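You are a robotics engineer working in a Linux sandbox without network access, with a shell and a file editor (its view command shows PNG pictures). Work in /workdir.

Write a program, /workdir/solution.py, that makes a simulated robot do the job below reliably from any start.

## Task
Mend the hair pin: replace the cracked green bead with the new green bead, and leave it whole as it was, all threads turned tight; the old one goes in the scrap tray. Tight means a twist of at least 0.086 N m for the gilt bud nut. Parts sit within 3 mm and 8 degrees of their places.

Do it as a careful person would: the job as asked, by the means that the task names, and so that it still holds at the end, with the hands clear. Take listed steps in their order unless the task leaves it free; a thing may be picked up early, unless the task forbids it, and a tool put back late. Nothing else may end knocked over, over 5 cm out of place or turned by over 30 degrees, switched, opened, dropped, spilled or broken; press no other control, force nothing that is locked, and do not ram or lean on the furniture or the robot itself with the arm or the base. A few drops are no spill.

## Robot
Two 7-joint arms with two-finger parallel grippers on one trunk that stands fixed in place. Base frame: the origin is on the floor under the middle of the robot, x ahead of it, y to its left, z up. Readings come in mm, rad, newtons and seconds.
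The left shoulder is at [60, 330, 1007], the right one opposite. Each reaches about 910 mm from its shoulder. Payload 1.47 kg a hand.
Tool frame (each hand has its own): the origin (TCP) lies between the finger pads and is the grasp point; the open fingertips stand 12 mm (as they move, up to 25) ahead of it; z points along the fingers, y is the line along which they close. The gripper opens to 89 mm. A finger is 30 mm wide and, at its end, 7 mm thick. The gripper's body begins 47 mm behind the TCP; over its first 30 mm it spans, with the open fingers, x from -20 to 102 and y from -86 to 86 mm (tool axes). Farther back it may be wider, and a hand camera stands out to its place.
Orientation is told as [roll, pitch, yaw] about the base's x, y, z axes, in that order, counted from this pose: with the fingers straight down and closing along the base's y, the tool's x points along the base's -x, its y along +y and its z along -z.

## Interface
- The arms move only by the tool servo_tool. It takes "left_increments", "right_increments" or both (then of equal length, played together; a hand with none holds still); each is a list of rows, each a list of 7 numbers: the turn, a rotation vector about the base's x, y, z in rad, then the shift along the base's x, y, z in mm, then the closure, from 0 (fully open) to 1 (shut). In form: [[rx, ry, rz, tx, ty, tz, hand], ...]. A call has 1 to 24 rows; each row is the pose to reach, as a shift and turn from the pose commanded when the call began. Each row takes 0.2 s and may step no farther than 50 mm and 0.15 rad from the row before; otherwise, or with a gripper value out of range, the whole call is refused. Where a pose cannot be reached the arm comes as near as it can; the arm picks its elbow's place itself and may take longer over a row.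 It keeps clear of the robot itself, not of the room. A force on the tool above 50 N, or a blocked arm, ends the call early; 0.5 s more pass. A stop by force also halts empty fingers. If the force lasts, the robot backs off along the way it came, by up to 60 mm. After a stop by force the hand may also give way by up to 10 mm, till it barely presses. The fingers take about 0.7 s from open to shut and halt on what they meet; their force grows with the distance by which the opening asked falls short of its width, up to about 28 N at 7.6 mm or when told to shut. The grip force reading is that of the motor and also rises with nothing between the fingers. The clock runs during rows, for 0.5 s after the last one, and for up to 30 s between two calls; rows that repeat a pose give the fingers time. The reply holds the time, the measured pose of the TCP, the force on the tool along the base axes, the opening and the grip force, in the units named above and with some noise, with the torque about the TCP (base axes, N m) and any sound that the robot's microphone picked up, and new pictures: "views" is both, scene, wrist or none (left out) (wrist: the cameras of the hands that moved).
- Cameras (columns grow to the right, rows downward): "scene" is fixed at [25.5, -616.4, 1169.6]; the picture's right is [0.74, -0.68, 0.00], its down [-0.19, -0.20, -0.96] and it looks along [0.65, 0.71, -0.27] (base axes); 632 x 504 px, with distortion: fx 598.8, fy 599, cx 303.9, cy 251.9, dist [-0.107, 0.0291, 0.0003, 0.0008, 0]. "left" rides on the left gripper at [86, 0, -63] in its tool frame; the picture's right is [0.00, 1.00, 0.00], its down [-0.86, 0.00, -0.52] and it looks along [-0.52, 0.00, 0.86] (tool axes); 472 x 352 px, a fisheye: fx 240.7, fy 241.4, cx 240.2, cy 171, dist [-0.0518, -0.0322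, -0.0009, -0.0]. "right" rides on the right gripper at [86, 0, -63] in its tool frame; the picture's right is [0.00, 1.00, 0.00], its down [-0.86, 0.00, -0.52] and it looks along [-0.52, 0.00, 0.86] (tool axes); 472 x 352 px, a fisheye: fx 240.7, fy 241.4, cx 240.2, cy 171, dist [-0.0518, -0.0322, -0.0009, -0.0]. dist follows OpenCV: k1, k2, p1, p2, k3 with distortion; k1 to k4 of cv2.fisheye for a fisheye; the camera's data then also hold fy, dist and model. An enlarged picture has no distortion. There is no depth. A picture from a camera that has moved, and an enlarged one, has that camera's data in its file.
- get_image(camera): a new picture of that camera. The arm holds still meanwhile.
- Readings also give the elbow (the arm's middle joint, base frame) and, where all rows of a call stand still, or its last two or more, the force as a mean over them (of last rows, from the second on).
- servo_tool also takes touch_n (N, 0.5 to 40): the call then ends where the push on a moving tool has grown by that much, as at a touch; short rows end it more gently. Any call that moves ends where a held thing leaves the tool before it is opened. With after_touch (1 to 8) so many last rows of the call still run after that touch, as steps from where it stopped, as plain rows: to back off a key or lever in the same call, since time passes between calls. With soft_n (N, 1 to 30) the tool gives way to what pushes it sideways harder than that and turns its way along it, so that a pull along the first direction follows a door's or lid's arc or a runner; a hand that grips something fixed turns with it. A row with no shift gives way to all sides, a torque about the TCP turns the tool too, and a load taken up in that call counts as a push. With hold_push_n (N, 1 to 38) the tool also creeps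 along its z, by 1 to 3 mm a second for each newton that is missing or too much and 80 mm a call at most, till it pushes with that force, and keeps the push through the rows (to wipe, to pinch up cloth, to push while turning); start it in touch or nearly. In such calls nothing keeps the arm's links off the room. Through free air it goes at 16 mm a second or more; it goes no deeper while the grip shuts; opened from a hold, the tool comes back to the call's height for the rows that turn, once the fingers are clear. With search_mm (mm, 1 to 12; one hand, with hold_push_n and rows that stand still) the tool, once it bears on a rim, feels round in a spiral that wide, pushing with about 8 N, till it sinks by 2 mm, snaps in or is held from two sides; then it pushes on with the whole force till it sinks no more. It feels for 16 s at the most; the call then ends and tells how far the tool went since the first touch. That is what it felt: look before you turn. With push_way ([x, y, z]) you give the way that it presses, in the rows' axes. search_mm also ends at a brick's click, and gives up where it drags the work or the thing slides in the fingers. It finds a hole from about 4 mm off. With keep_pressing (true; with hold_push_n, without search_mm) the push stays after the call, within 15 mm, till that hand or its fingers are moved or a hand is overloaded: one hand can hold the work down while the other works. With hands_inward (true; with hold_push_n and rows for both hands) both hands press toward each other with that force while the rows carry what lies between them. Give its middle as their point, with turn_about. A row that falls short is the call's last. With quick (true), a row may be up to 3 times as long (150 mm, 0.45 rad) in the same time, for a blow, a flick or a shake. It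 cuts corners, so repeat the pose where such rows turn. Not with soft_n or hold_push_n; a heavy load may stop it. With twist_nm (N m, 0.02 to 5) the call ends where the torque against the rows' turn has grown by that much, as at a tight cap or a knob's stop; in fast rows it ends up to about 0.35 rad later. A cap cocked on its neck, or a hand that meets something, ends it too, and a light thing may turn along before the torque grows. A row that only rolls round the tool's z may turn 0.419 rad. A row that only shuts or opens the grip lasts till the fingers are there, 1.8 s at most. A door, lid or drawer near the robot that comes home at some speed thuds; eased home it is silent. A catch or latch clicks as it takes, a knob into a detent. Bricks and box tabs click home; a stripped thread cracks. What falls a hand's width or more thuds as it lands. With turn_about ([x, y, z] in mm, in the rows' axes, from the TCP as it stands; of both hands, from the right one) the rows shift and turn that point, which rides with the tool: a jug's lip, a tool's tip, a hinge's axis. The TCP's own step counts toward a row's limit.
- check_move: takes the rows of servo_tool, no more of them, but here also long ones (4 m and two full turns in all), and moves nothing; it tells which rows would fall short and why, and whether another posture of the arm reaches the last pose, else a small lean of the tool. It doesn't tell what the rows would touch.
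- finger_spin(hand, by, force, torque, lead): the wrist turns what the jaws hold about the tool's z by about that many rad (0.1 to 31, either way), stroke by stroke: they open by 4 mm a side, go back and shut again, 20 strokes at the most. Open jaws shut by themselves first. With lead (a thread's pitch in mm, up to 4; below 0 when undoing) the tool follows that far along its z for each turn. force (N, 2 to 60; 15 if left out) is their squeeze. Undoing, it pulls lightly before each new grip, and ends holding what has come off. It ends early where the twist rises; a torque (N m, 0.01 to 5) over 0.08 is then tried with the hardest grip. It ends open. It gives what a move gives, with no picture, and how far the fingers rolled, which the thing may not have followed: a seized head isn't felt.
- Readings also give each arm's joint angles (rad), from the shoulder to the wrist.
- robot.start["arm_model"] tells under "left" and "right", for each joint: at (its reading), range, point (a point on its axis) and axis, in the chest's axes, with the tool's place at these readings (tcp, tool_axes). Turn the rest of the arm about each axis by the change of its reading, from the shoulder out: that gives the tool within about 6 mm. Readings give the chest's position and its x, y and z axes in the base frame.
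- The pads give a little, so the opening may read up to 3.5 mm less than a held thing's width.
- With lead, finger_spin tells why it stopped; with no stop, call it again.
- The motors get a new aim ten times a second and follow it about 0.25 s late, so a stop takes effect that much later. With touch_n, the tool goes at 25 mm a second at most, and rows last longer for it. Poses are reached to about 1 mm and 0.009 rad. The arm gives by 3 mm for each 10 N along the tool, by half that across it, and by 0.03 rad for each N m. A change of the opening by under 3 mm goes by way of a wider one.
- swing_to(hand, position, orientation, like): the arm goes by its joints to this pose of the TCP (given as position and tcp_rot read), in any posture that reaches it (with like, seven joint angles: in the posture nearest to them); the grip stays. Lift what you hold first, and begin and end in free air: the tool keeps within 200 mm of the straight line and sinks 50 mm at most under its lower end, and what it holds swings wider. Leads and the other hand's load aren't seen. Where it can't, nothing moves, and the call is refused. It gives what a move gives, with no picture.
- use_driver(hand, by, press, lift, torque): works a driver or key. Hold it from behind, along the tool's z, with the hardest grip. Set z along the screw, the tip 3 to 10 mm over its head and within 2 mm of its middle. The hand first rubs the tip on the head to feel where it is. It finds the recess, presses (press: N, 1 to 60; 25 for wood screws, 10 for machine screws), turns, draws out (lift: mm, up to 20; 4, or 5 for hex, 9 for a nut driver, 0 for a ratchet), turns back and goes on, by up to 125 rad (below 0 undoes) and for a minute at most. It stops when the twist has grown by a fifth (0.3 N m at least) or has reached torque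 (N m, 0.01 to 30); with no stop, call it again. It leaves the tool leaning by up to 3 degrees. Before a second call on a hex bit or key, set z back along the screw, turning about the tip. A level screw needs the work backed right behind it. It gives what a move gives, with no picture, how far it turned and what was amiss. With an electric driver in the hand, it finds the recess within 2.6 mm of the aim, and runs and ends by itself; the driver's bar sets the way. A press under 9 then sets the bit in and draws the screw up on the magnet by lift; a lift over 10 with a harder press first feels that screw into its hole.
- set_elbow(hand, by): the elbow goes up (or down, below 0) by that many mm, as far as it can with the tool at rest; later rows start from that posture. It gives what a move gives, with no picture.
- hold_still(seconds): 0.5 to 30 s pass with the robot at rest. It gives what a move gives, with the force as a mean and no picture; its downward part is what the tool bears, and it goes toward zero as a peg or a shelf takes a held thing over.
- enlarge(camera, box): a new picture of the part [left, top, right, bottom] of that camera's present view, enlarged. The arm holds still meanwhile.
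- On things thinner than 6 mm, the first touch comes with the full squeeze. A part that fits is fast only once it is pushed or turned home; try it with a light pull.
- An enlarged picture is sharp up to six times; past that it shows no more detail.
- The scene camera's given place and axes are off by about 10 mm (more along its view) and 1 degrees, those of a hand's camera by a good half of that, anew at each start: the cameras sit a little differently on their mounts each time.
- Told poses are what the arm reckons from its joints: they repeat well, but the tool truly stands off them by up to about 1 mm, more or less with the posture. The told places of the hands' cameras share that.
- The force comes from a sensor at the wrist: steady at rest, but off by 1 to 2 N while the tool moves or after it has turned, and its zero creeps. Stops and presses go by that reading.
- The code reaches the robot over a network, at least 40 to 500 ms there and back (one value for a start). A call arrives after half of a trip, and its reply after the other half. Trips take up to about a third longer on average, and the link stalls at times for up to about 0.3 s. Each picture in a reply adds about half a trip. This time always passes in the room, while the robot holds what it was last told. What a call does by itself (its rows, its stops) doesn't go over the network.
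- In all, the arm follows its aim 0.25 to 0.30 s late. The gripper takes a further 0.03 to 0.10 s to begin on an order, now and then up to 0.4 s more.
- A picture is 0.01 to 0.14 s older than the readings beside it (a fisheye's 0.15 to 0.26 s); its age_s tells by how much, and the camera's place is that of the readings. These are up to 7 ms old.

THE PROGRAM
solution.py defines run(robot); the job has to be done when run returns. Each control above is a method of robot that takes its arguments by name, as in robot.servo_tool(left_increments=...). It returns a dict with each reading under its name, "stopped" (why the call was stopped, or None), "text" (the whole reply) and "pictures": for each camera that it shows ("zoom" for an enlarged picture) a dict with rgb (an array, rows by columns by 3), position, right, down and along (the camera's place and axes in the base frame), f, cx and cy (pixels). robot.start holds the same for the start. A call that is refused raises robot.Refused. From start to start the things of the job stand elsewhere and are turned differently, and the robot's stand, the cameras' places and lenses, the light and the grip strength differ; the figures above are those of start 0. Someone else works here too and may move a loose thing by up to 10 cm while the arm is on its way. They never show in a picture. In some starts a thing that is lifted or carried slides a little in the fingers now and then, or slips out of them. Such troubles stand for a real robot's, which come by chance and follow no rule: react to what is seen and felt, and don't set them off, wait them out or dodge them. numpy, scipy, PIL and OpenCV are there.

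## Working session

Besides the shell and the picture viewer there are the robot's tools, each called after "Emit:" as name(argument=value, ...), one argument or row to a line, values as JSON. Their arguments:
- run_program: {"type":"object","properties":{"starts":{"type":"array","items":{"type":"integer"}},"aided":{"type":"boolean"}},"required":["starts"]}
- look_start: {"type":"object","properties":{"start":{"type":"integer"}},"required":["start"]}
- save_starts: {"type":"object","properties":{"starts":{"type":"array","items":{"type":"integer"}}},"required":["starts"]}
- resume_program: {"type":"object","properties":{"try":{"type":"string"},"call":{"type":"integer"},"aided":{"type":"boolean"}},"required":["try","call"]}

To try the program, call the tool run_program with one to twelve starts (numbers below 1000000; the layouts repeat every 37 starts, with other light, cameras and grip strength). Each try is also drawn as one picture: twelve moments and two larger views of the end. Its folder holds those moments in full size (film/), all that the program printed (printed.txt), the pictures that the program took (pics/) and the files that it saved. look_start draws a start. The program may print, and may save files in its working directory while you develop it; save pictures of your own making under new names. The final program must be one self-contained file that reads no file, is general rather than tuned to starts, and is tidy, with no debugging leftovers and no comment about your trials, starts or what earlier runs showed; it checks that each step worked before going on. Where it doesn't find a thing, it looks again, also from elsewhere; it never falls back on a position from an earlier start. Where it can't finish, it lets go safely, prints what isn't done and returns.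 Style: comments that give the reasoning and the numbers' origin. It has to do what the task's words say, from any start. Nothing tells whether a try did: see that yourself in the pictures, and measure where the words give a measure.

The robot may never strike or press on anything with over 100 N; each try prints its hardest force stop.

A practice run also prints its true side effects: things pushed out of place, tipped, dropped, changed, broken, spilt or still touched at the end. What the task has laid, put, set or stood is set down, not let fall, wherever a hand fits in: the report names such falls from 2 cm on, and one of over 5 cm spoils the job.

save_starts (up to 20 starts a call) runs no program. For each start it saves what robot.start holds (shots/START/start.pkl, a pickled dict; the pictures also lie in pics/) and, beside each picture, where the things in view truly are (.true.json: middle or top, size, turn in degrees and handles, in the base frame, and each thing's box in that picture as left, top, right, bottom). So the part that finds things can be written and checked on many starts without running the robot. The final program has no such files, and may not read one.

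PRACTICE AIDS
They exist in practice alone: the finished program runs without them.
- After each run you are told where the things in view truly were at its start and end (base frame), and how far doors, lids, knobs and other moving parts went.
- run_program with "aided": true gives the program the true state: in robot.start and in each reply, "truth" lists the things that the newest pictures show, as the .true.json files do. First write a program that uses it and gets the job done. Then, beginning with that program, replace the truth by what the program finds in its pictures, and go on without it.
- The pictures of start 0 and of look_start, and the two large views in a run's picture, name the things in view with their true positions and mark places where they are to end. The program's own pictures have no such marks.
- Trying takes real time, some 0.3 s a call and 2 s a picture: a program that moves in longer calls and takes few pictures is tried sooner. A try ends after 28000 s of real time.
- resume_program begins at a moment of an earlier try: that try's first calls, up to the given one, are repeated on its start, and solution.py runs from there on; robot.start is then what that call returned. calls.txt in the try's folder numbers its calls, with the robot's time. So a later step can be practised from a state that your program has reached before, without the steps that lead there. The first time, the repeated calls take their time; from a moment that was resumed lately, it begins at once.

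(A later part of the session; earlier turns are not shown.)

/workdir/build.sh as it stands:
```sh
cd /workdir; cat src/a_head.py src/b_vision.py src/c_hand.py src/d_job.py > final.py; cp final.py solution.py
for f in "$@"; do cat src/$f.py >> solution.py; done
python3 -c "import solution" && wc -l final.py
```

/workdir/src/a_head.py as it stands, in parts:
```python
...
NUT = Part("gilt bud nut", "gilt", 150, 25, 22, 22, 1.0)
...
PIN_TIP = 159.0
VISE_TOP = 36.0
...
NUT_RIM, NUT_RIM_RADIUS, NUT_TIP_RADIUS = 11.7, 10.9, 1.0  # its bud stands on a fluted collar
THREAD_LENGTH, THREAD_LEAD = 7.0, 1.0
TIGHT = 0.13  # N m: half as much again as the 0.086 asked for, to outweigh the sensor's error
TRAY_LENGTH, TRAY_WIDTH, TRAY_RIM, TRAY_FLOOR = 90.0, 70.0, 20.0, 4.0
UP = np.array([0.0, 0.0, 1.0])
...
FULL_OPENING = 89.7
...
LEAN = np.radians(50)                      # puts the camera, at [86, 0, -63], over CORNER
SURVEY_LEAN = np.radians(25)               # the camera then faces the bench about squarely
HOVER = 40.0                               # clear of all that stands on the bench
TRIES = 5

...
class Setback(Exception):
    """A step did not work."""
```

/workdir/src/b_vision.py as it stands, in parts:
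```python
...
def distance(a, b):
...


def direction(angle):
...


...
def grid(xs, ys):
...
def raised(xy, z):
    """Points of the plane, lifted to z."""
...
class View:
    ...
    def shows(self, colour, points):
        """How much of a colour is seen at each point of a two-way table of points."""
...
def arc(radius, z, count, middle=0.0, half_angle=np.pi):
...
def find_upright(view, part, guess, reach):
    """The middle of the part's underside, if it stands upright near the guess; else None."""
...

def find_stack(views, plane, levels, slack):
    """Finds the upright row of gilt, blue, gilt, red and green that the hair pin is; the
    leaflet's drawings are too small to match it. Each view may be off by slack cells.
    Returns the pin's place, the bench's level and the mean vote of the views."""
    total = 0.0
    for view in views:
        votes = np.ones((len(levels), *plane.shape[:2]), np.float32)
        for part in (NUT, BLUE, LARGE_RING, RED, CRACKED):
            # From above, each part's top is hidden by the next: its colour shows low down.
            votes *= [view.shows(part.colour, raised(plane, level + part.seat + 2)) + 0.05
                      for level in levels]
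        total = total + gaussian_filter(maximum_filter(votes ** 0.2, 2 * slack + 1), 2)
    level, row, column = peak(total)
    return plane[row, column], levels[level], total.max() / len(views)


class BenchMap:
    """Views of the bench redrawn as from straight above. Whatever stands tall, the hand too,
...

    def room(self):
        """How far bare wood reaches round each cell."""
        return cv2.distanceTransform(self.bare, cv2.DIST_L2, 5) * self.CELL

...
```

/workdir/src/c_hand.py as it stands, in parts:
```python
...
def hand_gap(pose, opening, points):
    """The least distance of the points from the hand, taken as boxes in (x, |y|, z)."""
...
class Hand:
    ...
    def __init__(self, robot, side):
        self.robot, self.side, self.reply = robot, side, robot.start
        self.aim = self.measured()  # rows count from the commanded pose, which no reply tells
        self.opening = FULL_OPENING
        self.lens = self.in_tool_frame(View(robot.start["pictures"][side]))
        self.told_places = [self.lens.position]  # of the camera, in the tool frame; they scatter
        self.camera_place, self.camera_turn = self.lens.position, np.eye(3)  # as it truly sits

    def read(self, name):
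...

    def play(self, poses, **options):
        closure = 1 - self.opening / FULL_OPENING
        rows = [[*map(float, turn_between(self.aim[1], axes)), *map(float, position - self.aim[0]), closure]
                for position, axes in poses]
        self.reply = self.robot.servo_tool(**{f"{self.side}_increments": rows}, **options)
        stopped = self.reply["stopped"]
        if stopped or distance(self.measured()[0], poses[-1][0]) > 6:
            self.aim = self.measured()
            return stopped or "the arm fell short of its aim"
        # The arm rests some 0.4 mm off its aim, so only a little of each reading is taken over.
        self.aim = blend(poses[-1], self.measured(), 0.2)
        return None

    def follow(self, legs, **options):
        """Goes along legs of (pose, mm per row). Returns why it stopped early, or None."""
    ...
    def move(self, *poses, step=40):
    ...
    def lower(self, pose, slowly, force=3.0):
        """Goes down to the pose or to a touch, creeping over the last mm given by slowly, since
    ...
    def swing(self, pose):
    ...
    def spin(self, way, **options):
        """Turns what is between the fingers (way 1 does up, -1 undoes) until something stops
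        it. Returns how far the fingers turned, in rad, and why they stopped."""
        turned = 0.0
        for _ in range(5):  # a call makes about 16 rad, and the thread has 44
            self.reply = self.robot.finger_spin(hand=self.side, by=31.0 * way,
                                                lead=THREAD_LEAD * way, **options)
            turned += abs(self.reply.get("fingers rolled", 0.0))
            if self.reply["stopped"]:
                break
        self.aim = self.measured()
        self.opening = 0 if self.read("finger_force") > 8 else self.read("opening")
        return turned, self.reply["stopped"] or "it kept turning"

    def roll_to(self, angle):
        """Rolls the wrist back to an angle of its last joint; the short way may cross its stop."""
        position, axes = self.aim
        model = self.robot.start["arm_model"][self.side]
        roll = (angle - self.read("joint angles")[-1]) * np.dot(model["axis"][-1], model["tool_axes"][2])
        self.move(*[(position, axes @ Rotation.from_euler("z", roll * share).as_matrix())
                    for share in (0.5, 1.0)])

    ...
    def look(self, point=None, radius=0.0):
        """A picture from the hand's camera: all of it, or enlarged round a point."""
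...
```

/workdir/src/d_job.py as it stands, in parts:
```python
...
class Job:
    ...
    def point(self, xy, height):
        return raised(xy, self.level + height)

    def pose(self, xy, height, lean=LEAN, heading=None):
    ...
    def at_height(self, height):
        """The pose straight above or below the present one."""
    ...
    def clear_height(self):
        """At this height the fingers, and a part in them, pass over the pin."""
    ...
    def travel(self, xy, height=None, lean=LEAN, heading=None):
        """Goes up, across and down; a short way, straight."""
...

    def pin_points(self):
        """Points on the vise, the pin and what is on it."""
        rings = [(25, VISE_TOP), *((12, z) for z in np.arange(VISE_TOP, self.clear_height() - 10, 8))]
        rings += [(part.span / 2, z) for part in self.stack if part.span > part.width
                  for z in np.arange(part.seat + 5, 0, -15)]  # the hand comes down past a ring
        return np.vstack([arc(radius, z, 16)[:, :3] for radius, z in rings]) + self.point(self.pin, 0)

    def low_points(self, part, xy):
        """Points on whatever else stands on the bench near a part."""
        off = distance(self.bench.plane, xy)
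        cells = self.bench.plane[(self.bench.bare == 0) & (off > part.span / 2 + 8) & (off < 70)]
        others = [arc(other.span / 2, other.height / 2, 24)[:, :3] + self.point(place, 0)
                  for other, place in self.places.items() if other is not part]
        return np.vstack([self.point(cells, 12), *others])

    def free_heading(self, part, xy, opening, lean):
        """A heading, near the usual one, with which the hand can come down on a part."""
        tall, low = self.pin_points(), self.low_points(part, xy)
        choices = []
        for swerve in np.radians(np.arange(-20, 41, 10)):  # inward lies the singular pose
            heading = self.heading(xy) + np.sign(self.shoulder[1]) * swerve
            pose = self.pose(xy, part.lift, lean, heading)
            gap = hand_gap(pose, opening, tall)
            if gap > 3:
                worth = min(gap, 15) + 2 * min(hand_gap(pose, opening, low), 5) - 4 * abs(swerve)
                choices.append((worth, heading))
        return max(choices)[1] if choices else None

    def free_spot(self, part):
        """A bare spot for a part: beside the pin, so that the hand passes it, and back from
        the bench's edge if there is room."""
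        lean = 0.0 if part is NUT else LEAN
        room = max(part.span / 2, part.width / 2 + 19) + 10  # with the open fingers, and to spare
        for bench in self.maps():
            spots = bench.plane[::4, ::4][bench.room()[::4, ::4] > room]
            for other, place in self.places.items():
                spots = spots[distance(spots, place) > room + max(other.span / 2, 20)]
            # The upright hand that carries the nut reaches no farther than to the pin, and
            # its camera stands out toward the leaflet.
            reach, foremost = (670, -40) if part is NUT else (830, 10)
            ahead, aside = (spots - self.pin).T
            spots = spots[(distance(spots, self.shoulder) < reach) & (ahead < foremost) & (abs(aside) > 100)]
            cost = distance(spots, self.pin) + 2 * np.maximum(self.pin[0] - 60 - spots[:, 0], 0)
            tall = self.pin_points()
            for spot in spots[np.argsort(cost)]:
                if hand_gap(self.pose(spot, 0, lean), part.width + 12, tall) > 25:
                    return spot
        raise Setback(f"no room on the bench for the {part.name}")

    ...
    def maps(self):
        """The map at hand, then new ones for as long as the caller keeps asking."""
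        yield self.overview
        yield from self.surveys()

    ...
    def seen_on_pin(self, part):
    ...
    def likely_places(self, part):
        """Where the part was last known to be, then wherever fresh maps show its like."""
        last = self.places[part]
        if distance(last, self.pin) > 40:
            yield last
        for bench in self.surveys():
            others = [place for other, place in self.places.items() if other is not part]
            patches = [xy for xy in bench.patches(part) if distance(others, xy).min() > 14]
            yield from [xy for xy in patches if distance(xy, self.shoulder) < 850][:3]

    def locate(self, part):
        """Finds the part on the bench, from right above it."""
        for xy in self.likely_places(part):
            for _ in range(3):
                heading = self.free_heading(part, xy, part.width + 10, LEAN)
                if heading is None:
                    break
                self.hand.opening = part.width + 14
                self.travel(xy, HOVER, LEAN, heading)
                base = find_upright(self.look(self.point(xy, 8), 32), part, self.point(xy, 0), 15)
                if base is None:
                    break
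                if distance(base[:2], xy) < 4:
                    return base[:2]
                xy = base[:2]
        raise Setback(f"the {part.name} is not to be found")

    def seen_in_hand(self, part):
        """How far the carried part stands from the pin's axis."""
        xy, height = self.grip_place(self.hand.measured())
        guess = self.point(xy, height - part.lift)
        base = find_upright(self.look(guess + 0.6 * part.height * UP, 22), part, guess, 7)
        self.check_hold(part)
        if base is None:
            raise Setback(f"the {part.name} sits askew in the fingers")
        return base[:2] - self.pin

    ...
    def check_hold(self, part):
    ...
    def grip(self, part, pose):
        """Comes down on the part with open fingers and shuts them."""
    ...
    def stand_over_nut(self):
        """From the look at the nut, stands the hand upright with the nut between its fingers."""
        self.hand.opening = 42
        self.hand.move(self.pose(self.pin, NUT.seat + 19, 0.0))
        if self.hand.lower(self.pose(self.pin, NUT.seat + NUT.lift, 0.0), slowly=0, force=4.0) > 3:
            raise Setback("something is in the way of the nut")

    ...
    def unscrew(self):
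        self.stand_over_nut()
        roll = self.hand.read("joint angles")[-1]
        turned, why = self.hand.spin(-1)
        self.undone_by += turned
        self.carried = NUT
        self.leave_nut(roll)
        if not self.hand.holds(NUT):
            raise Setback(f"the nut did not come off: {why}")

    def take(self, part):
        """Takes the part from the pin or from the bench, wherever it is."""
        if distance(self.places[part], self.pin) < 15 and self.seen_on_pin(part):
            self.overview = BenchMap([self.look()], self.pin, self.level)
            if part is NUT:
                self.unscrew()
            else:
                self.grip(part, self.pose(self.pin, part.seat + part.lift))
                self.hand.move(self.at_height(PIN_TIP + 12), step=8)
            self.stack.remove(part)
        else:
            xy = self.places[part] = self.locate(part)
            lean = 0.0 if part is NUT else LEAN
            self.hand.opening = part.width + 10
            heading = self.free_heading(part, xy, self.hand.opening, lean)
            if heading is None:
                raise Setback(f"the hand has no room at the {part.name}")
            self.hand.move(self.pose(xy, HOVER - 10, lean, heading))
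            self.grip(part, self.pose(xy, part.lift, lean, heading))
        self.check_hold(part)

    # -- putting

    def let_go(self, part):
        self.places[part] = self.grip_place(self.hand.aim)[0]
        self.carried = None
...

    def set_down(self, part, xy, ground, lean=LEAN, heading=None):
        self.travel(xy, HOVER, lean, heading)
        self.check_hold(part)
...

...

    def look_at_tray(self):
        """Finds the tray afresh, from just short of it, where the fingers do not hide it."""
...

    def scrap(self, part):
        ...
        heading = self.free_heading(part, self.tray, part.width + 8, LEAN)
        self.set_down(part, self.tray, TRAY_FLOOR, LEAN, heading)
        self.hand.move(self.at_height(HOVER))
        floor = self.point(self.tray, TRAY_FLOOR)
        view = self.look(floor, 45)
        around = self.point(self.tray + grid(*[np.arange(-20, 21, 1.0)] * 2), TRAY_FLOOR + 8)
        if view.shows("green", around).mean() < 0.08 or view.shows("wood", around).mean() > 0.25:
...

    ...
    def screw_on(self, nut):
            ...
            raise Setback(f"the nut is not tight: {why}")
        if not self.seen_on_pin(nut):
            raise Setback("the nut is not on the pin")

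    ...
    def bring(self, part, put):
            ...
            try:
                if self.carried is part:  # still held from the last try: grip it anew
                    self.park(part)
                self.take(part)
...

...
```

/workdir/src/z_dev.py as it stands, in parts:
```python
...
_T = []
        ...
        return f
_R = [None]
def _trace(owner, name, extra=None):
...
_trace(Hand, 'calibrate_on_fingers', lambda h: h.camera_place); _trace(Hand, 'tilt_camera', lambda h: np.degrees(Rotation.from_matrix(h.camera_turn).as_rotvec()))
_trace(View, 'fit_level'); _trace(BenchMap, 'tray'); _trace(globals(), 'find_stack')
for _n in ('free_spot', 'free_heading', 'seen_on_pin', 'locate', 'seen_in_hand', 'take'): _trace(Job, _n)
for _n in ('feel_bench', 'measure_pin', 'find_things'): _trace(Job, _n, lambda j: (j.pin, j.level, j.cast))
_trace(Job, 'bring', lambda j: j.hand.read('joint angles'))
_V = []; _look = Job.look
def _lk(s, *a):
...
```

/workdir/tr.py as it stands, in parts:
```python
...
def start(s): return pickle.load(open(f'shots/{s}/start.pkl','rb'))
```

```bash
cd /workdir; cut -c1-210 runs/008_start37/trace.txt | head -40; echo; tail -22 runs/008_start62/trace.txt | cut -c1-260
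```

```text
0 0s find_stack(<a> <a>) -> ([670.0, -32.0] 716.00 0.69) 
2 8s swing(([542.78, -31.52, 985.45] <a>)) -> None (-0.74 0.49 1.52 2.00 -0.94 0.92 1.04)
4 11s set_fingers(50) -> None ([542.8, -202.2, 959.9] F [-0.5, 0.2, 0.2] 50.00 )
5 11s calibrate_on_fingers() -> True [89.13, 0.73, -71.26]
11 17s find_stack(<a> <a>) -> ([676.0, -30.0] 718.00 0.29) 
11 17s tray() -> [692.0, -230.0] 
11 17s find_things() -> None ([676.0, -30.0] 718.00 [0.0, -0.03, -0.14])
11 17s free_spot(blue bead) -> [662.0, -134.0] 
13 25s lower(([652.13, -133.32, 733.88] <a>)) -> 14.12 ([652.9, -133.4, 748.0] F [0.1, -0.3, 0.4] 22.00 stopped in row 13 (right hand): the force on the tool change)
13 25s feel_bench() -> None ([676.0, -30.0] 720.08 [0.0, -0.03, -0.14])
15 28s fit_level(<a> [676.0, -30.0, 870.08] 10) -> ([676.16, -28.99, 870.08] 0.45) 
17 29s fit_level(<a> [676.0, -30.0, 870.08] 10) -> ([675.6, -29.89, 870.08] 0.56) 
17 29s tilt_camera([-0.01, 0.01, 0.0]) -> None [-0.21, -0.45, -0.64]
17 29s measure_pin() -> None ([675.27, -30.41] 720.08 [0.0, -0.03, -0.14])
19 30s fit_level(<a> [675.27, -30.41, 870.08] 4) -> ([675.23, -30.28, 870.08] 0.43) 
19 30s seen_on_pin(gilt bud nut) -> True 
22 35s lower(([675.27, -30.41, 896.58] <a>)) -> 0.02 ([674.7, -31.1, 896.6] F [0.0, -0.1, 0.0] 42.00 )
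25 216s spin(-1) -> (41.02 it has come off its thread and is still held) ([674.7, -30.2, 908.2] F [-0.1, 0.2, -0.7] 21.50 it has come off its thread and is still held)
28 224s roll_to(0.69) -> None (0.46 0.87 -0.02 0.91 0.01 1.37 0.53)
28 224s take(gilt bud nut) -> None 
28 224s free_spot(gilt bud nut) -> [613.27, -262.41] 
29 !! heard: thud
29 !! stopped in row 9 (right hand): the held thing left the tool; the commanded pose is now the measured one
30 228s set_fingers(30) -> None ([612.2, -262.0, 876.2] F [-0.2, -0.2, -0.1] 30.00 )
30 228s free_heading(gilt bud nut [612.68, -262.09] 32 0.87) -> -0.26 
32 231s fit_level(<a> [612.68, -262.09, 720.08] 15) -> ([623.14, -252.92, 720.08] 0.08) 
38 238s free_heading(gilt bud nut [619.27, -290.41] 32 0.87) -> -0.31 
40 242s fit_level(<a> [619.27, -290.41, 720.08] 15) -> ([617.38, -291.1, 720.08] 0.55) 
40 242s locate(gilt bud nut) -> [617.38, -291.1] 
40 242s free_heading(gilt bud nut [617.38, -291.1] 32 0.00) -> -0.31 
42 248s lower(([617.38, -291.1, 746.58] <a>)) -> -0.18 ([617.8, -291.1, 746.4] F [0.0, 0.0, 0.1] 32.00 )
43 249s set_fingers(0) -> None ([617.8, -291.0, 746.3] F [0.2, 0.0, 0.2] 22.00 )
43 249s take(gilt bud nut) -> None 
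43 249s free_spot(gilt bud nut) -> [629.27, -350.41] 
44 !! right hand out of reach, approached as far as the arm can: row 4 (row 4: joint 6, 7 at its end (1 is at the shoulder); short by 12.0 mm and 0.0 rad)
44 250s free_spot(gilt bud nut) -> [629.27, -350.41] 
45 !! right hand out of reach, approached as far as the arm can: row 1 (row 1: joint 6, 7 at its end (1 is at the shoulder); short by 12.0 mm and 0.0 rad)
45 251s free_spot(gilt bud nut) -> [629.27, -350.41] 
46 !! right hand out of reach, approached as far as the arm can: row 1 (row 1: joint 6, 7 at its end (1 is at the shoulder); short by 24.0 mm and 0.0 rad)
46 252s free_spot(gilt bud nut) -> [629.27, -350.41] 

199 596s fit_level(<a> [675.58, -81.19, 859.22] 4) -> ([675.58, -81.04, 859.22] 0.71) 
199 596s seen_on_pin(blue bead) -> True 
199 596s bring(blue bead .) -> None (0.70 0.39 -0.37 1.94 -1.44 0.18 1.78)
199 596s free_heading(gilt bud nut [613.9, -265.1] 32 0.87) -> -0.27 
201 600s fit_level(<a> [613.9, -265.1, 721.22] 15) -> ([613.51, -264.85, 721.22] 0.60) 
201 600s locate(gilt bud nut) -> [613.51, -264.85] 
201 600s free_heading(gilt bud nut [613.51, -264.85] 32 0.00) -> -0.27 
203 606s lower(([613.51, -264.85, 747.72] <a>)) -> 0.08 ([613.3, -265.5, 747.8] F [0.1, 0.0, 0.2] 31.90 )
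204 607s set_fingers(0) -> None ([613.4, -265.5, 748.1] F [0.1, 0.3, 0.5] 21.60 )
204 607s take(gilt bud nut) -> None 
205 !! right hand out of reach, approached as far as the arm can: row 5 (row 5: joint 6, 7 at its end (1 is at the shoulder); short by 35.0 mm and 0.0 rad)
205 609s free_spot(gilt bud nut) -> [629.58, -385.19] 
206 !! right hand out of reach, approached as far as the arm can: row 1 (row 1: joint 6, 7 at its end (1 is at the shoulder); short by 23.0 mm and 0.0 rad)
206 610s free_spot(gilt bud nut) -> [629.58, -385.19] 
207 !! right hand out of reach, approached as far as the arm can: row 1 (row 1: joint 6, 7 at its end (1 is at the shoulder); short by 12.0 mm and 0.0 rad)
207 611s free_spot(gilt bud nut) -> [629.58, -385.19] 
208 !! right hand out of reach, approached as far as the arm can: row 2 (row 2: joint 6, 7 at its end (1 is at the shoulder); short by 40.0 mm and 0.07 rad)
208 612s free_spot(gilt bud nut) -> [629.58, -385.19] 
209 !! right hand out of reach, approached as far as the arm can: row 1 (row 1: joint 6, 7 at its end (1 is at the shoulder); short by 10.0 mm and 0.017 rad)
209 614s bring(gilt bud nut .) RAISED 5 tries with the gilt bud nut failed
209 614s free_spot(gilt bud nut) -> [629.58, -385.19] 
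210 !! right hand out of reach, approached as far as the arm can: row 1 (row 1: joint 6, 7 at its end (1 is at the shoulder); short by 19.0 mm and 0.035 rad)
```

View /workdir/runs/008_start38/film.png

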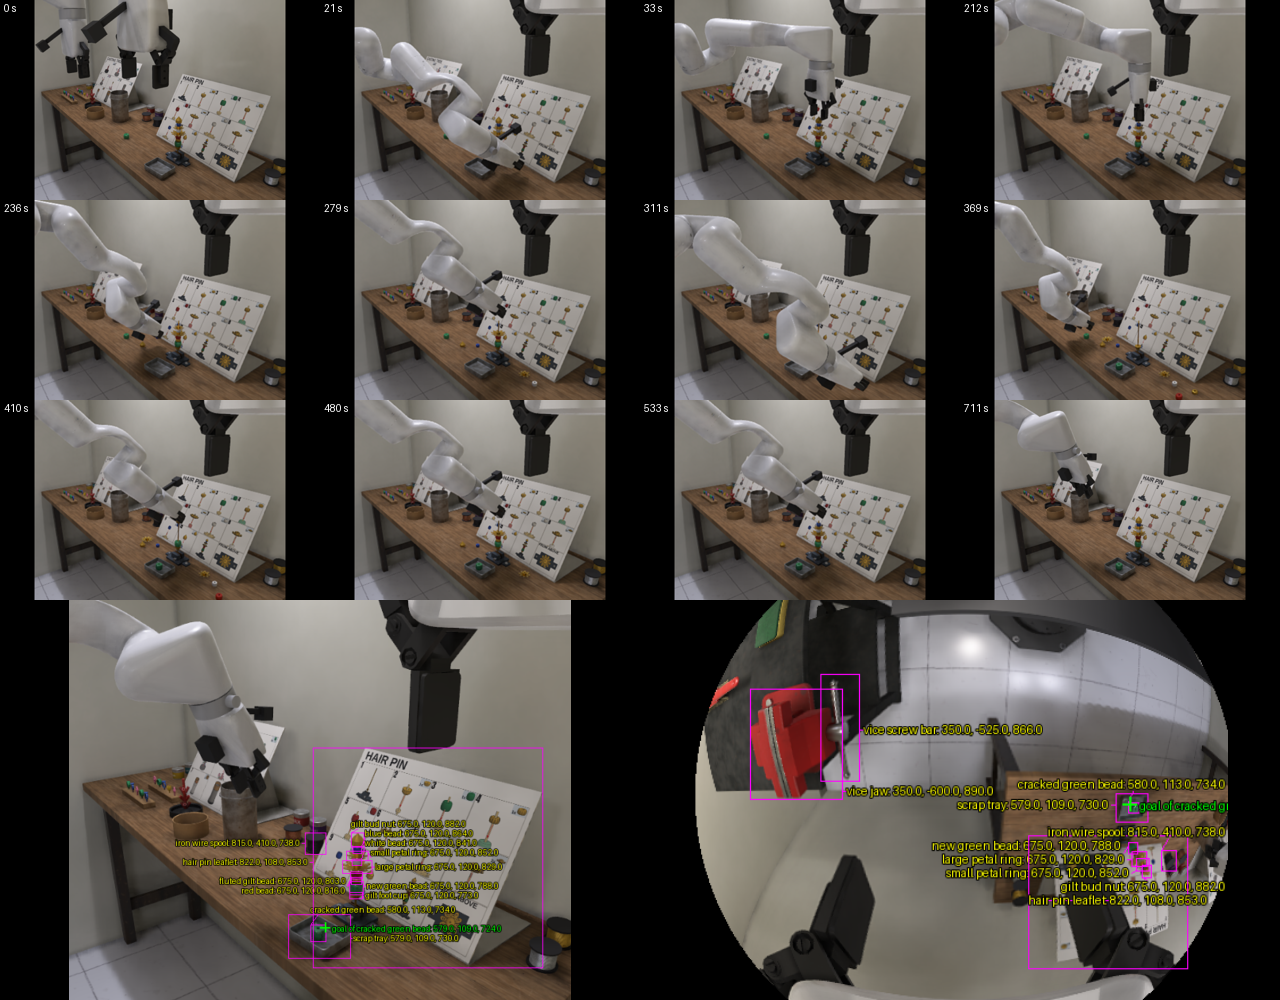

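```bash
cd /workdir && grep -v "fit_level\|set_fingers\|take(\|free_heading\|seen_on_pin" runs/008_start38/trace.txt | sed 's/stopped in row \([0-9]*\).*/T\1/; s/lower(([^)]*))/lower/' | cut -c1-150 | sed -n '5,200p'; grep -h "spin\|measure_pin\|in_hand(gilt" runs/008_start{39,62}/trace.txt | cut -c1-170
```

```text
11 18s tray() -> [580.0, 108.0] 
11 18s find_things() -> None ([676.0, 118.0] 718.00 [-0.02, -0.05, -0.03])
11 18s free_spot(blue bead) -> [662.0, 14.0] 
13 24s lower -> 13.22 ([651.6, 14.7, 747.1] F [0.0, -0.1, 0.8] 22.10 T14
13 24s feel_bench() -> None ([676.0, 118.0] 719.22 [-0.02, -0.05, -0.03])
17 28s tilt_camera([0.01, 0.01, -0.0]) -> None [0.62, -0.57, 0.35]
17 28s measure_pin() -> None ([674.84, 119.61] 719.22 [-0.02, -0.05, -0.03])
22 35s lower -> 0.08 ([675.3, 119.9, 895.8] F [-0.1, -0.3, 0.0] 42.10 )
25 212s spin(-1) -> (40.14 it has come off its thread and is still held) ([674.9, 119.3, 906.4] F [0.4, 0.2, -0.5] 21.60 it has come off its thread an
27 217s roll_to(0.81) -> None (0.35 0.67 -0.03 1.25 0.02 1.21 0.92)
27 217s free_spot(gilt bud nut) -> [628.84, 279.61] 
29 224s lower -> 4.98 ([628.8, 279.3, 747.7] F [0.0, -0.2, 0.0] 21.60 T15
30 225s bring(gilt bud nut .) -> None (0.12 0.64 -0.03 1.81 0.02 0.69 0.37)
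34 231s lower -> -0.20 ([664.6, 119.0, 886.1] F [0.1, -0.1, -0.1] 26.00 )
36 234s free_spot(blue bead) -> [676.84, 239.61] 
38 240s lower -> 3.00 ([667.3, 237.3, 748.3] F [-0.2, -0.2, 0.2] 16.10 T17
39 242s bring(blue bead .) -> None (0.44 0.68 -0.27 1.91 -2.29 0.32 2.75)
43 248s lower -> 0.20 ([664.6, 119.2, 879.3] F [0.3, -0.1, -0.1] 23.90 )
45 251s free_spot(small petal ring) -> [676.84, -8.39] 
47 257s lower -> 3.10 ([667.0, -7.8, 752.2] F [-0.2, 0.2, 0.6] 14.00 T17
48 258s bring(small petal ring .) -> None (0.77 0.87 -0.32 1.59 -1.96 0.17 2.44)
52 265s lower -> 0.20 ([665.2, 118.8, 863.5] F [-0.2, -0.1, -0.1] 26.80 )
54 268s free_spot(white bead) -> [660.84, -64.39] 
56 275s lower -> 3.20 ([651.2, -63.0, 748.5] F [0.0, 0.1, 0.4] 16.90 T18
57 276s bring(white bead .) -> None (0.87 0.93 -0.37 1.51 -1.88 0.13 2.39)
61 284s lower -> -0.40 ([665.4, 119.2, 855.7] F [0.0, 0.1, 0.0] 23.90 )
63 287s free_spot(large petal ring) -> [676.84, 311.61] 
65 294s lower -> 3.00 ([668.0, 308.4, 752.1] F [0.0, 0.0, 0.3] 14.00 T16
66 295s bring(large petal ring .) -> None (0.36 0.66 -0.30 1.94 -2.30 0.31 2.78)
70 304s lower -> -0.10 ([665.0, 119.1, 836.5] F [-0.2, -0.1, -0.4] 30.70 )
72 308s free_spot(red bead) -> [620.84, -112.39] 
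74 315s lower -> 2.90 ([611.2, -110.1, 748.5] F [0.1, -0.2, 0.7] 20.30 T18
75 316s bring(red bead .) -> None (0.90 0.90 -0.29 1.54 -1.91 0.18 2.37)
80 326s lower -> -0.40 ([664.9, 118.7, 825.9] F [0.2, -0.1, 0.0] 27.60 )
82 330s free_spot(fluted gilt bead) -> [676.84, -128.39] 
84 338s lower -> 2.40 ([667.6, -126.6, 747.7] F [-0.2, 0.3, 2.6] 17.90 )
85 339s bring(fluted gilt bead .) -> None (0.92 1.08 -0.45 1.32 -1.40 0.07 1.99)
90 350s lower -> -0.70 ([664.9, 119.6, 808.4] F [0.1, 0.0, 0.4] 35.90 )
94 356s tray() -> [578.84, 111.61] 
96 363s lower -> 2.50 ([569.4, 111.9, 754.6] F [0.5, 0.1, 0.3] 25.50 T15
99 365s bring(cracked green bead .) -> None (0.58 0.42 -0.13 2.20 -2.29 0.41 2.68)
101 369s locate(new green bead) -> [616.55, 385.69] 
103 373s lower -> 0.10 ([607.5, 380.7, 749.2] F [-0.1, 0.0, -0.1] 35.60 )
106 377s seen_in_hand(new green bead) -> [0.84, -0.19] 
108 382s lower -> -0.30 ([663.6, 119.2, 897.8] F [0.1, -0.4, 0.1] 25.50 )
110 389s lower -> 1.20 ([663.9, 118.9, 806.8] F [-3.1, -1.6, 2.8] 25.50 )
114 394s bring(new green bead .) -> None (0.48 0.34 -0.16 1.98 -1.56 0.25 1.85)
116 397s locate(fluted gilt bead) -> [677.54, -128.39] 
118 401s lower -> -0.40 ([667.5, -126.2, 747.9] F [0.1, -0.1, 0.1] 27.60 )
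121 405s seen_in_hand(fluted gilt bead) -> [0.25, 0.33] 
123 410s lower -> 0.69 ([665.3, 118.7, 898.0] F [-0.2, -0.3, 0.4] 17.90 )
124 415s lower -> 1.19 ([665.0, 118.6, 826.0] F [-0.3, -0.4, 2.5] 17.90 )
128 419s bring(fluted gilt bead .) -> None (0.49 0.34 -0.18 1.98 -1.55 0.25 1.84)
130 423s locate(red bead) -> [620.22, -112.08] 
132 427s lower -> -0.00 ([611.1, -109.3, 748.6] F [0.2, -0.1, 0.2] 31.20 )
135 431s seen_in_hand(red bead) -> [-0.1, 0.29] 
137 436s lower -> -0.00 ([665.5, 118.7, 897.6] F [-0.2, -0.1, 0.0] 20.30 )
138 441s lower -> 1.50 ([665.5, 118.5, 836.6] F [-1.1, 0.5, 3.2] 20.30 )
142 445s bring(red bead .) -> None (0.52 0.34 -0.21 1.98 -1.55 0.24 1.85)
144 448s locate(large petal ring) -> [675.97, 312.03] 
146 452s lower -> -0.20 ([666.9, 309.0, 751.9] F [0.2, 0.0, 0.2] 23.70 )
149 455s seen_in_hand(large petal ring) -> [-0.17, -0.52] 
151 460s lower -> 1.10 ([665.1, 118.9, 902.2] F [-0.4, -1.2, 0.5] 14.00 T14
152 464s lower -> 1.40 ([664.8, 118.4, 856.0] F [-0.9, -0.1, 3.3] 14.00 )
156 468s bring(large petal ring .) -> None (0.52 0.34 -0.21 1.98 -1.55 0.24 1.85)
158 471s locate(white bead) -> [660.9, -64.24] 
160 475s lower -> -0.20 ([651.0, -62.1, 748.1] F [0.2, 0.0, 0.2] 27.30 )
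163 479s seen_in_hand(white bead) -> [0.14, -0.07] 
165 484s lower -> 0.01 ([664.8, 119.1, 897.3] F [0.0, 0.1, 0.2] 16.90 )
166 487s lower -> 0.91 ([665.0, 118.8, 862.7] F [-0.2, 0.1, 2.3] 16.90 )
170 491s bring(white bead .) -> None (0.56 0.34 -0.25 1.98 -1.52 0.23 1.83)
172 494s locate(small petal ring) -> [677.27, -8.27] 
174 498s lower -> -0.50 ([667.0, -7.4, 751.6] F [-0.2, -0.4, 0.0] 23.90 )
177 502s seen_in_hand(small petal ring) -> [0.12, 0.36] 
179 506s lower -> -0.50 ([664.4, 118.8, 900.6] F [-0.1, 0.1, -0.2] 14.00 )
180 509s lower -> 0.90 ([664.7, 118.7, 878.5] F [-0.3, -0.1, 1.2] 14.00 )
184 513s bring(small petal ring .) -> None (0.56 0.34 -0.25 1.98 -1.53 0.23 1.84)
186 515s locate(blue bead) -> [676.92, 239.28] 
188 519s lower -> -0.10 ([667.9, 236.6, 748.2] F [-0.1, 0.1, -0.2] 26.00 )
191 523s seen_in_hand(blue bead) -> [-0.27, 0.42] 
193 527s lower -> 0.58 ([665.4, 118.9, 897.9] F [-0.1, -0.3, 0.5] 16.10 )
194 530s lower -> 0.68 ([665.1, 118.7, 885.5] F [-0.2, -0.3, 2.1] 16.10 )
198 533s bring(blue bead .) -> None (0.59 0.35 -0.29 1.98 -1.52 0.22 1.83)
200 536s locate(gilt bud nut) -> [628.69, 280.1] 
202 542s lower -> -0.02 ([628.7, 280.4, 745.7] F [0.0, -0.1, 0.1] 32.00 )
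205 546s seen_in_hand(gilt bud nut) -> [1.25, 0.18] 
207 550s lower -> 5.48 ([674.7, 119.1, 901.2] F [0.3, 0.2, 0.8] 21.60 T13
210 700s spin(1) -> (38.92 the twist at the wrist rose to the torque asked for) ([674.3, 119.2, 898.7] F [0.2, 0.2, 0.0] 32.80 the twist at the wrist 
213 706s roll_to(0.54) -> None (0.34 0.69 -0.01 1.21 -0.00 1.26 0.47)
215 709s bring(gilt bud nut .) -> None (0.94 0.36 -0.68 2.01 -1.28 0.11 1.67)
17 28s measure_pin() -> None ([674.81, 20.35] 719.62 [-0.06, -0.05, 0.14])
25 216s spin(-1) -> (40.14 it has come off its thread and is still held) ([674.4, 19.7, 906.7] F [-2.2, 0.2, 2.6] 21.70 it has come off its thread and is still held)
205 546s seen_in_hand(gilt bud nut) -> [0.3, -0.6] 
210 702s spin(1) -> (38.96 the twist at the wrist rose to the torque asked for) ([675.1, 19.9, 896.2] F [-1.2, -0.1, 1.7] 32.90 the twist at the wrist rose to the torque 
17 32s measure_pin() -> None ([675.58, -81.19] 721.22 [-0.03, -0.04, 0.05])
25 225s spin(-1) -> (41.02 it has come off its thread and is still held) ([675.0, -80.5, 908.7] F [0.0, 0.3, -0.2] 21.60 it has come off its thread and is still held)
```

```bash
cd /workdir && cat > ed.py <<'E'
def sub(f,*pairs):
    s=open('src/'+f).read()
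    for a,b in zip(pairs[::2],pairs[1::2]):
        assert s.count(a)==1,(s.count(a),a); s=s.replace(a,b)
    open('src/'+f,'w').write(s)
def between(f,a,b,new):
    s=open('src/'+f).read(); i=s.index(a); j=s.index(b,i); open('src/'+f,'w').write(s[:i]+new+s[j:])
E
python3 - <<'E'
from ed import *
sub('b_vision.py','''def find_stack(''','''def find_lying(view, part, guess):
    """A bead or the nut on its side: the middle of its grip and the way its top points, or None."""
    cell = 0.4
    plane = guess[:2] + grid(*[np.arange(-30, 30, cell)] * 2)
    mask = (view.shows(part.colour, raised(plane, guess[2] + part.width / 2)) > 0.4).astype(np.uint8)
    contours, _ = cv2.findContours(cv2.medianBlur(mask, 5), cv2.RETR_EXTERNAL, cv2.CHAIN_APPROX_SIMPLE)
    if not contours:
        return None
    hull = cv2.convexHull(max(contours, key=cv2.contourArea))  # closes the holes that glints leave
    patch = plane[cv2.fillConvexPoly(np.zeros_like(mask), hull, 1) > 0]
    if not 0.4 < len(patch) * cell ** 2 / (part.width * part.height) < 1.5:
        return None
    middle = patch.mean(0)

    def within_profile(angle):
        along, across = (patch - middle) @ direction(angle), (patch - middle) @ direction(angle + np.pi / 2)
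        if part is not NUT:  # a bead is shortest along its bore
            return -np.var(along)
        radius = np.interp(along + NUT_CENTROID, [-1, 0, NUT_RIM, NUT.height], [0, 11, 11, 0])
        return np.mean(abs(across) < radius)

    angle = max(np.radians(np.arange(-180, 180, 3)), key=within_profile)
    to_collar = NUT_RIM / 2 - NUT_CENTROID if part is NUT else 0.0
    return middle + to_collar * direction(angle), angle


def find_stack(''')
sub('a_head.py','THREAD_LENGTH, THREAD_LEAD = 7.0','NUT_CENTROID = 9.5  # of its side view, above its underside\nTHREAD_LENGTH, THREAD_LEAD = 6.0',
 'HOVER = 40.0 ','FLATTEST_LEAN = np.radians(66)             # the gripper\'s body still clears the bench\nHOVER = 40.0 ')
sub('c_hand.py','''    def play(self''','''    def out_of_posture(self):
        """Long turning draws the elbow inward, which would let the wrist straighten and flip."""
        joints = self.read("joint angles")
        return joints[2] < 0.4 or joints[5] < 0.25

    def play(self''','the thread has 44','the thread has 40',
'''        model = self.robot.start["arm_model"][self.side]
        roll = (angle - self.read("joint angles")[-1]) * np.dot(model["axis"][-1], model["tool_axes"][2])
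''','''        roll = (angle - self.roll()) * self.roll_sense
''','''    def roll_to(''','''    def roll(self):
        return self.read("joint angles")[-1]

    def roll_to(''','''        self.opening = FULL_OPENING
''','''        self.opening = FULL_OPENING
        model = robot.start["arm_model"][side]
        self.roll_sense = np.sign(np.dot(model["axis"][-1], model["tool_axes"][2]))
''')
s=open('src/d_job.py').read().replace('self.hand.read("joint angles")[-1]','self.hand.roll()').replace('self.pin_points()','self.tall_points()'); open('src/d_job.py','w').write(s)
between('d_job.py','    def pin_points','    def low_points','''    def regain_posture(self):
        """Sets the elbow out again if it has drifted, in free air before the pin."""
        if self.hand.out_of_posture():
            rest = self.pose(self.pin - [130, 0], 240, SURVEY_LEAN)
            self.hand.follow([(self.at_height(self.clear_height()), 40)])
            self.hand.follow([(rest, 40)])
            self.hand.swing(rest)

    def tall_points(self):
        """Points on the vise, on the pin with what is on it, and on the leaflet behind them."""
        rings = [(25, VISE_TOP), *((12, z) for z in np.arange(VISE_TOP, self.clear_height() - 10, 8))]
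        rings += [(part.span / 2, z) for part in self.stack if part.span > part.width
                  for z in np.arange(part.seat + 5, 0, -15)]  # the hand comes down past a ring
        pin = np.vstack([arc(radius, z, 16)[:, :3] for radius, z in rings]) + self.point(self.pin, 0)
        plane, depth = self.bench.plane[::4, ::4], self.bench.room(bare=False)[::4, ::4]
        behind = (plane[..., 0] > self.pin[0] + 60) & (depth > 0) & (distance(plane, self.tray) > 60)
        slope = np.tan(np.radians(60))  # the leaflet's
        return np.vstack([pin, self.point(plane[behind], 0) + np.outer(depth[behind], slope * UP)])

''')
sub('b_vision.py','''    def room(self):
        """How far bare wood reaches round each cell."""
        return cv2.distanceTransform(self.bare, cv2.DIST_L2, 5) * self.CELL''','''    def room(self, bare=True):
        """How far bare wood, or else what covers it, reaches round each cell."""
        return cv2.distanceTransform(np.uint8(self.bare == bare), cv2.DIST_L2, 5) * self.CELL''')
between('d_job.py','    def locate','    def seen_in_hand','''    def ground(self, xy):
        return TRAY_FLOOR if distance(xy, self.tray) < TRAY_WIDTH / 2 + 5 else 0.0

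    def locate(self, part):
        """Finds the part on the bench, from right above it. Returns its place and, if it lies
        on its side, the way its top points."""
        for xy in self.likely_places(part):
            for _ in range(3):
                heading = self.free_heading(part, xy, part.width + 10, LEAN)
                if heading is None:
                    break
                self.hand.opening = part.width + 14
                self.travel(xy, HOVER, LEAN, heading)
                guess = self.point(xy, self.ground(xy))
                view = self.look(guess + 8 * UP, 32)
                base = find_upright(view, part, guess, 15)
                found = (base[:2], None) if base is not None else find_lying(view, part, guess)
                if found is None:
                    break
                if distance(found[0], xy) < 4:
                    return found
                xy = found[0]
        raise Setback(f"the {part.name} is not to be found")

''')
between('d_job.py','    def take(self','    # -- putting','''    def stand_up(self, part, xy, top):
        """Grips a part that lies on its side with the upright hand, the camera toward its top.
        Leaning the hand then raises the top so far that the part settles on its underside.
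        False if the hand has no room for that here."""
        self.hand.opening = part.width + 10
        tall, low = self.tall_points(), self.low_points(part, xy)
        for heading in sorted([top] if part is NUT else [top, top + np.pi], key=np.cos, reverse=True):
            # The part goes near the pads' rear corner, which is the lowest once the hand leans.
            place = xy + 9 * direction(heading)
            pose = self.pose(place, self.ground(xy) + part.width / 2 - 6, 0.0, heading)
            if hand_gap(pose, self.hand.opening, tall) > 5 and hand_gap(pose, self.hand.opening, low) > 0:
                break
        else:
            return False
        self.travel(place, lean=0.0)
        usual = self.hand.roll()
        wanted = usual + (self.heading(place) - heading) * self.hand.roll_sense
        self.hand.roll_to(np.clip(np.angle(np.exp(1j * wanted)), -2.9, 2.9))  # short of its stops
        self.hand.move(self.at_height(HOVER))
        self.grip(part, (pose[0], self.hand.aim[1]))
        try:
            self.hand.move(self.at_height(self.clear_height()))
        finally:
            self.hand.move(self.at_height(self.clear_height()))
            self.hand.roll_to(usual)
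        self.set_down(part, self.free_spot(part), FLATTEST_LEAN)
        return True

    def take_from_bench(self, part):
        for _ in range(5):
            xy, top = self.locate(part)
            self.places[part] = xy
            if top is not None and self.stand_up(part, xy, top):
                continue
            # What lies too near to something else is first moved out with the leaning hand.
            opening = self.hand.opening = part.width + 10
            upright = part is NUT and top is None and distance(xy, self.shoulder) < UPRIGHT_REACH
            lean = 0.0 if upright and self.free_heading(part, xy, opening, 0.0) is not None else LEAN
            heading = self.free_heading(part, xy, opening, lean)
            self.hand.move(self.pose(xy, HOVER - 10, lean, heading))
            self.grip(part, self.pose(xy, self.ground(xy) + part.lift, lean, heading))
            if top is None and (part is not NUT or lean == 0.0):
                return
            self.set_down(part, self.free_spot(part))
        raise Setback(f"the {part.name} does not stay upright")

    def take(self, part):
        """Takes the part from the pin or from the bench, wherever it is."""
        if distance(self.places[part], self.pin) < 15 and self.seen_on_pin(part):
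            self.overview = BenchMap([self.look()], self.pin, self.level)
            if part is NUT:
                self.unscrew()
            else:
                self.grip(part, self.pose(self.pin, part.seat + part.lift))
                self.hand.move(self.at_height(PIN_TIP + 12), step=8)
            self.stack.remove(part)
        else:
            self.take_from_bench(part)
        self.check_hold(part)

''')
between('d_job.py','    def set_down','    def look_at_tray','''    def set_down(self, part, xy, lean=LEAN, heading=None):
        self.travel(xy, HOVER, lean, heading)
        self.check_hold(part)
        # Aimed 3 mm too deep; a part that has slid down in the fingers touches a little early.
        if self.hand.lower(self.at_height(self.ground(xy) + part.lift - 3), slowly=9) > 11:
            self.overview = None
            raise Setback(f"the {part.name} did not get down to its place")
        self.let_go(part)
        self.hand.move(self.at_height(HOVER))

    def park(self, part):
        self.set_down(part, self.free_spot(part), 0.0 if part is NUT else LEAN)

''')
sub('d_job.py','''        self.set_down(part, self.tray, TRAY_FLOOR, LEAN, heading)
        self.hand.move(self.at_height(HOVER))
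        floor = self.point(self.tray, TRAY_FLOOR)
        view = self.look(floor, 45)
''','''        self.set_down(part, self.tray, LEAN, heading)
        view = self.look(self.point(self.tray, TRAY_FLOOR), 45)
''','''        yield self.overview
''','''        if self.overview is not None:
            yield self.overview
''','(670, -40) if part is NUT else (830, 10)','(UPRIGHT_REACH, -40) if part is NUT else (LEANING_REACH, 10)','< 850][:3]','< LEANING_REACH + 40][:3]',
'''            try:
                if self.carried is part:''','''            try:
                self.regain_posture()
                if self.carried is part:''',
'''        if not self.seen_on_pin(nut):''','''        self.regain_posture()
        if not self.seen_on_pin(nut):''',
'''        if self.hand.lower(self.pose(self.pin, NUT.seat + NUT.lift, 0.0), slowly=0''','''        # The light pulls of the undoing work the fingers some 2 mm up the nut.
        if self.hand.lower(self.pose(self.pin, NUT.seat + NUT.lift - 2, 0.0), slowly=0''')
sub('a_head.py','TRIES = 5','UPRIGHT_REACH, LEANING_REACH = 670.0, 830.0  # from the shoulder, level, at the pin\'s height\nTRIES = 6')
s=open('src/z_dev.py').read()
s=s.replace("'seen_in_hand', 'take')","'seen_in_hand', 'take', 'stand_up')").replace("_trace(BenchMap, 'tray');","_trace(BenchMap, 'tray'); _trace(globals(), 'find_lying');")
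s=s.replace("            return r\n","""            if 'truth' in r and _P[0]:
                _T.extend('%d truth %s %s tilt %s yaw %s' % (s.n, t['name'], t['centre'], t['tilt'], t['yaw']) for t in r['truth'] if t['name'] == _P[0].name)
            return r
""").replace("_R = [None]","_R = [None]; _P = [None]").replace("_V = [];","""_bring = Job.bring
def _br(s, part, put): _P[0] = part; return _bring(s, part, put)
Job.bring = _br
_V = [];""")
open('src/z_dev.py','w').write(s)
E
sh build.sh z_dev
```

```text
1057 final.py
```

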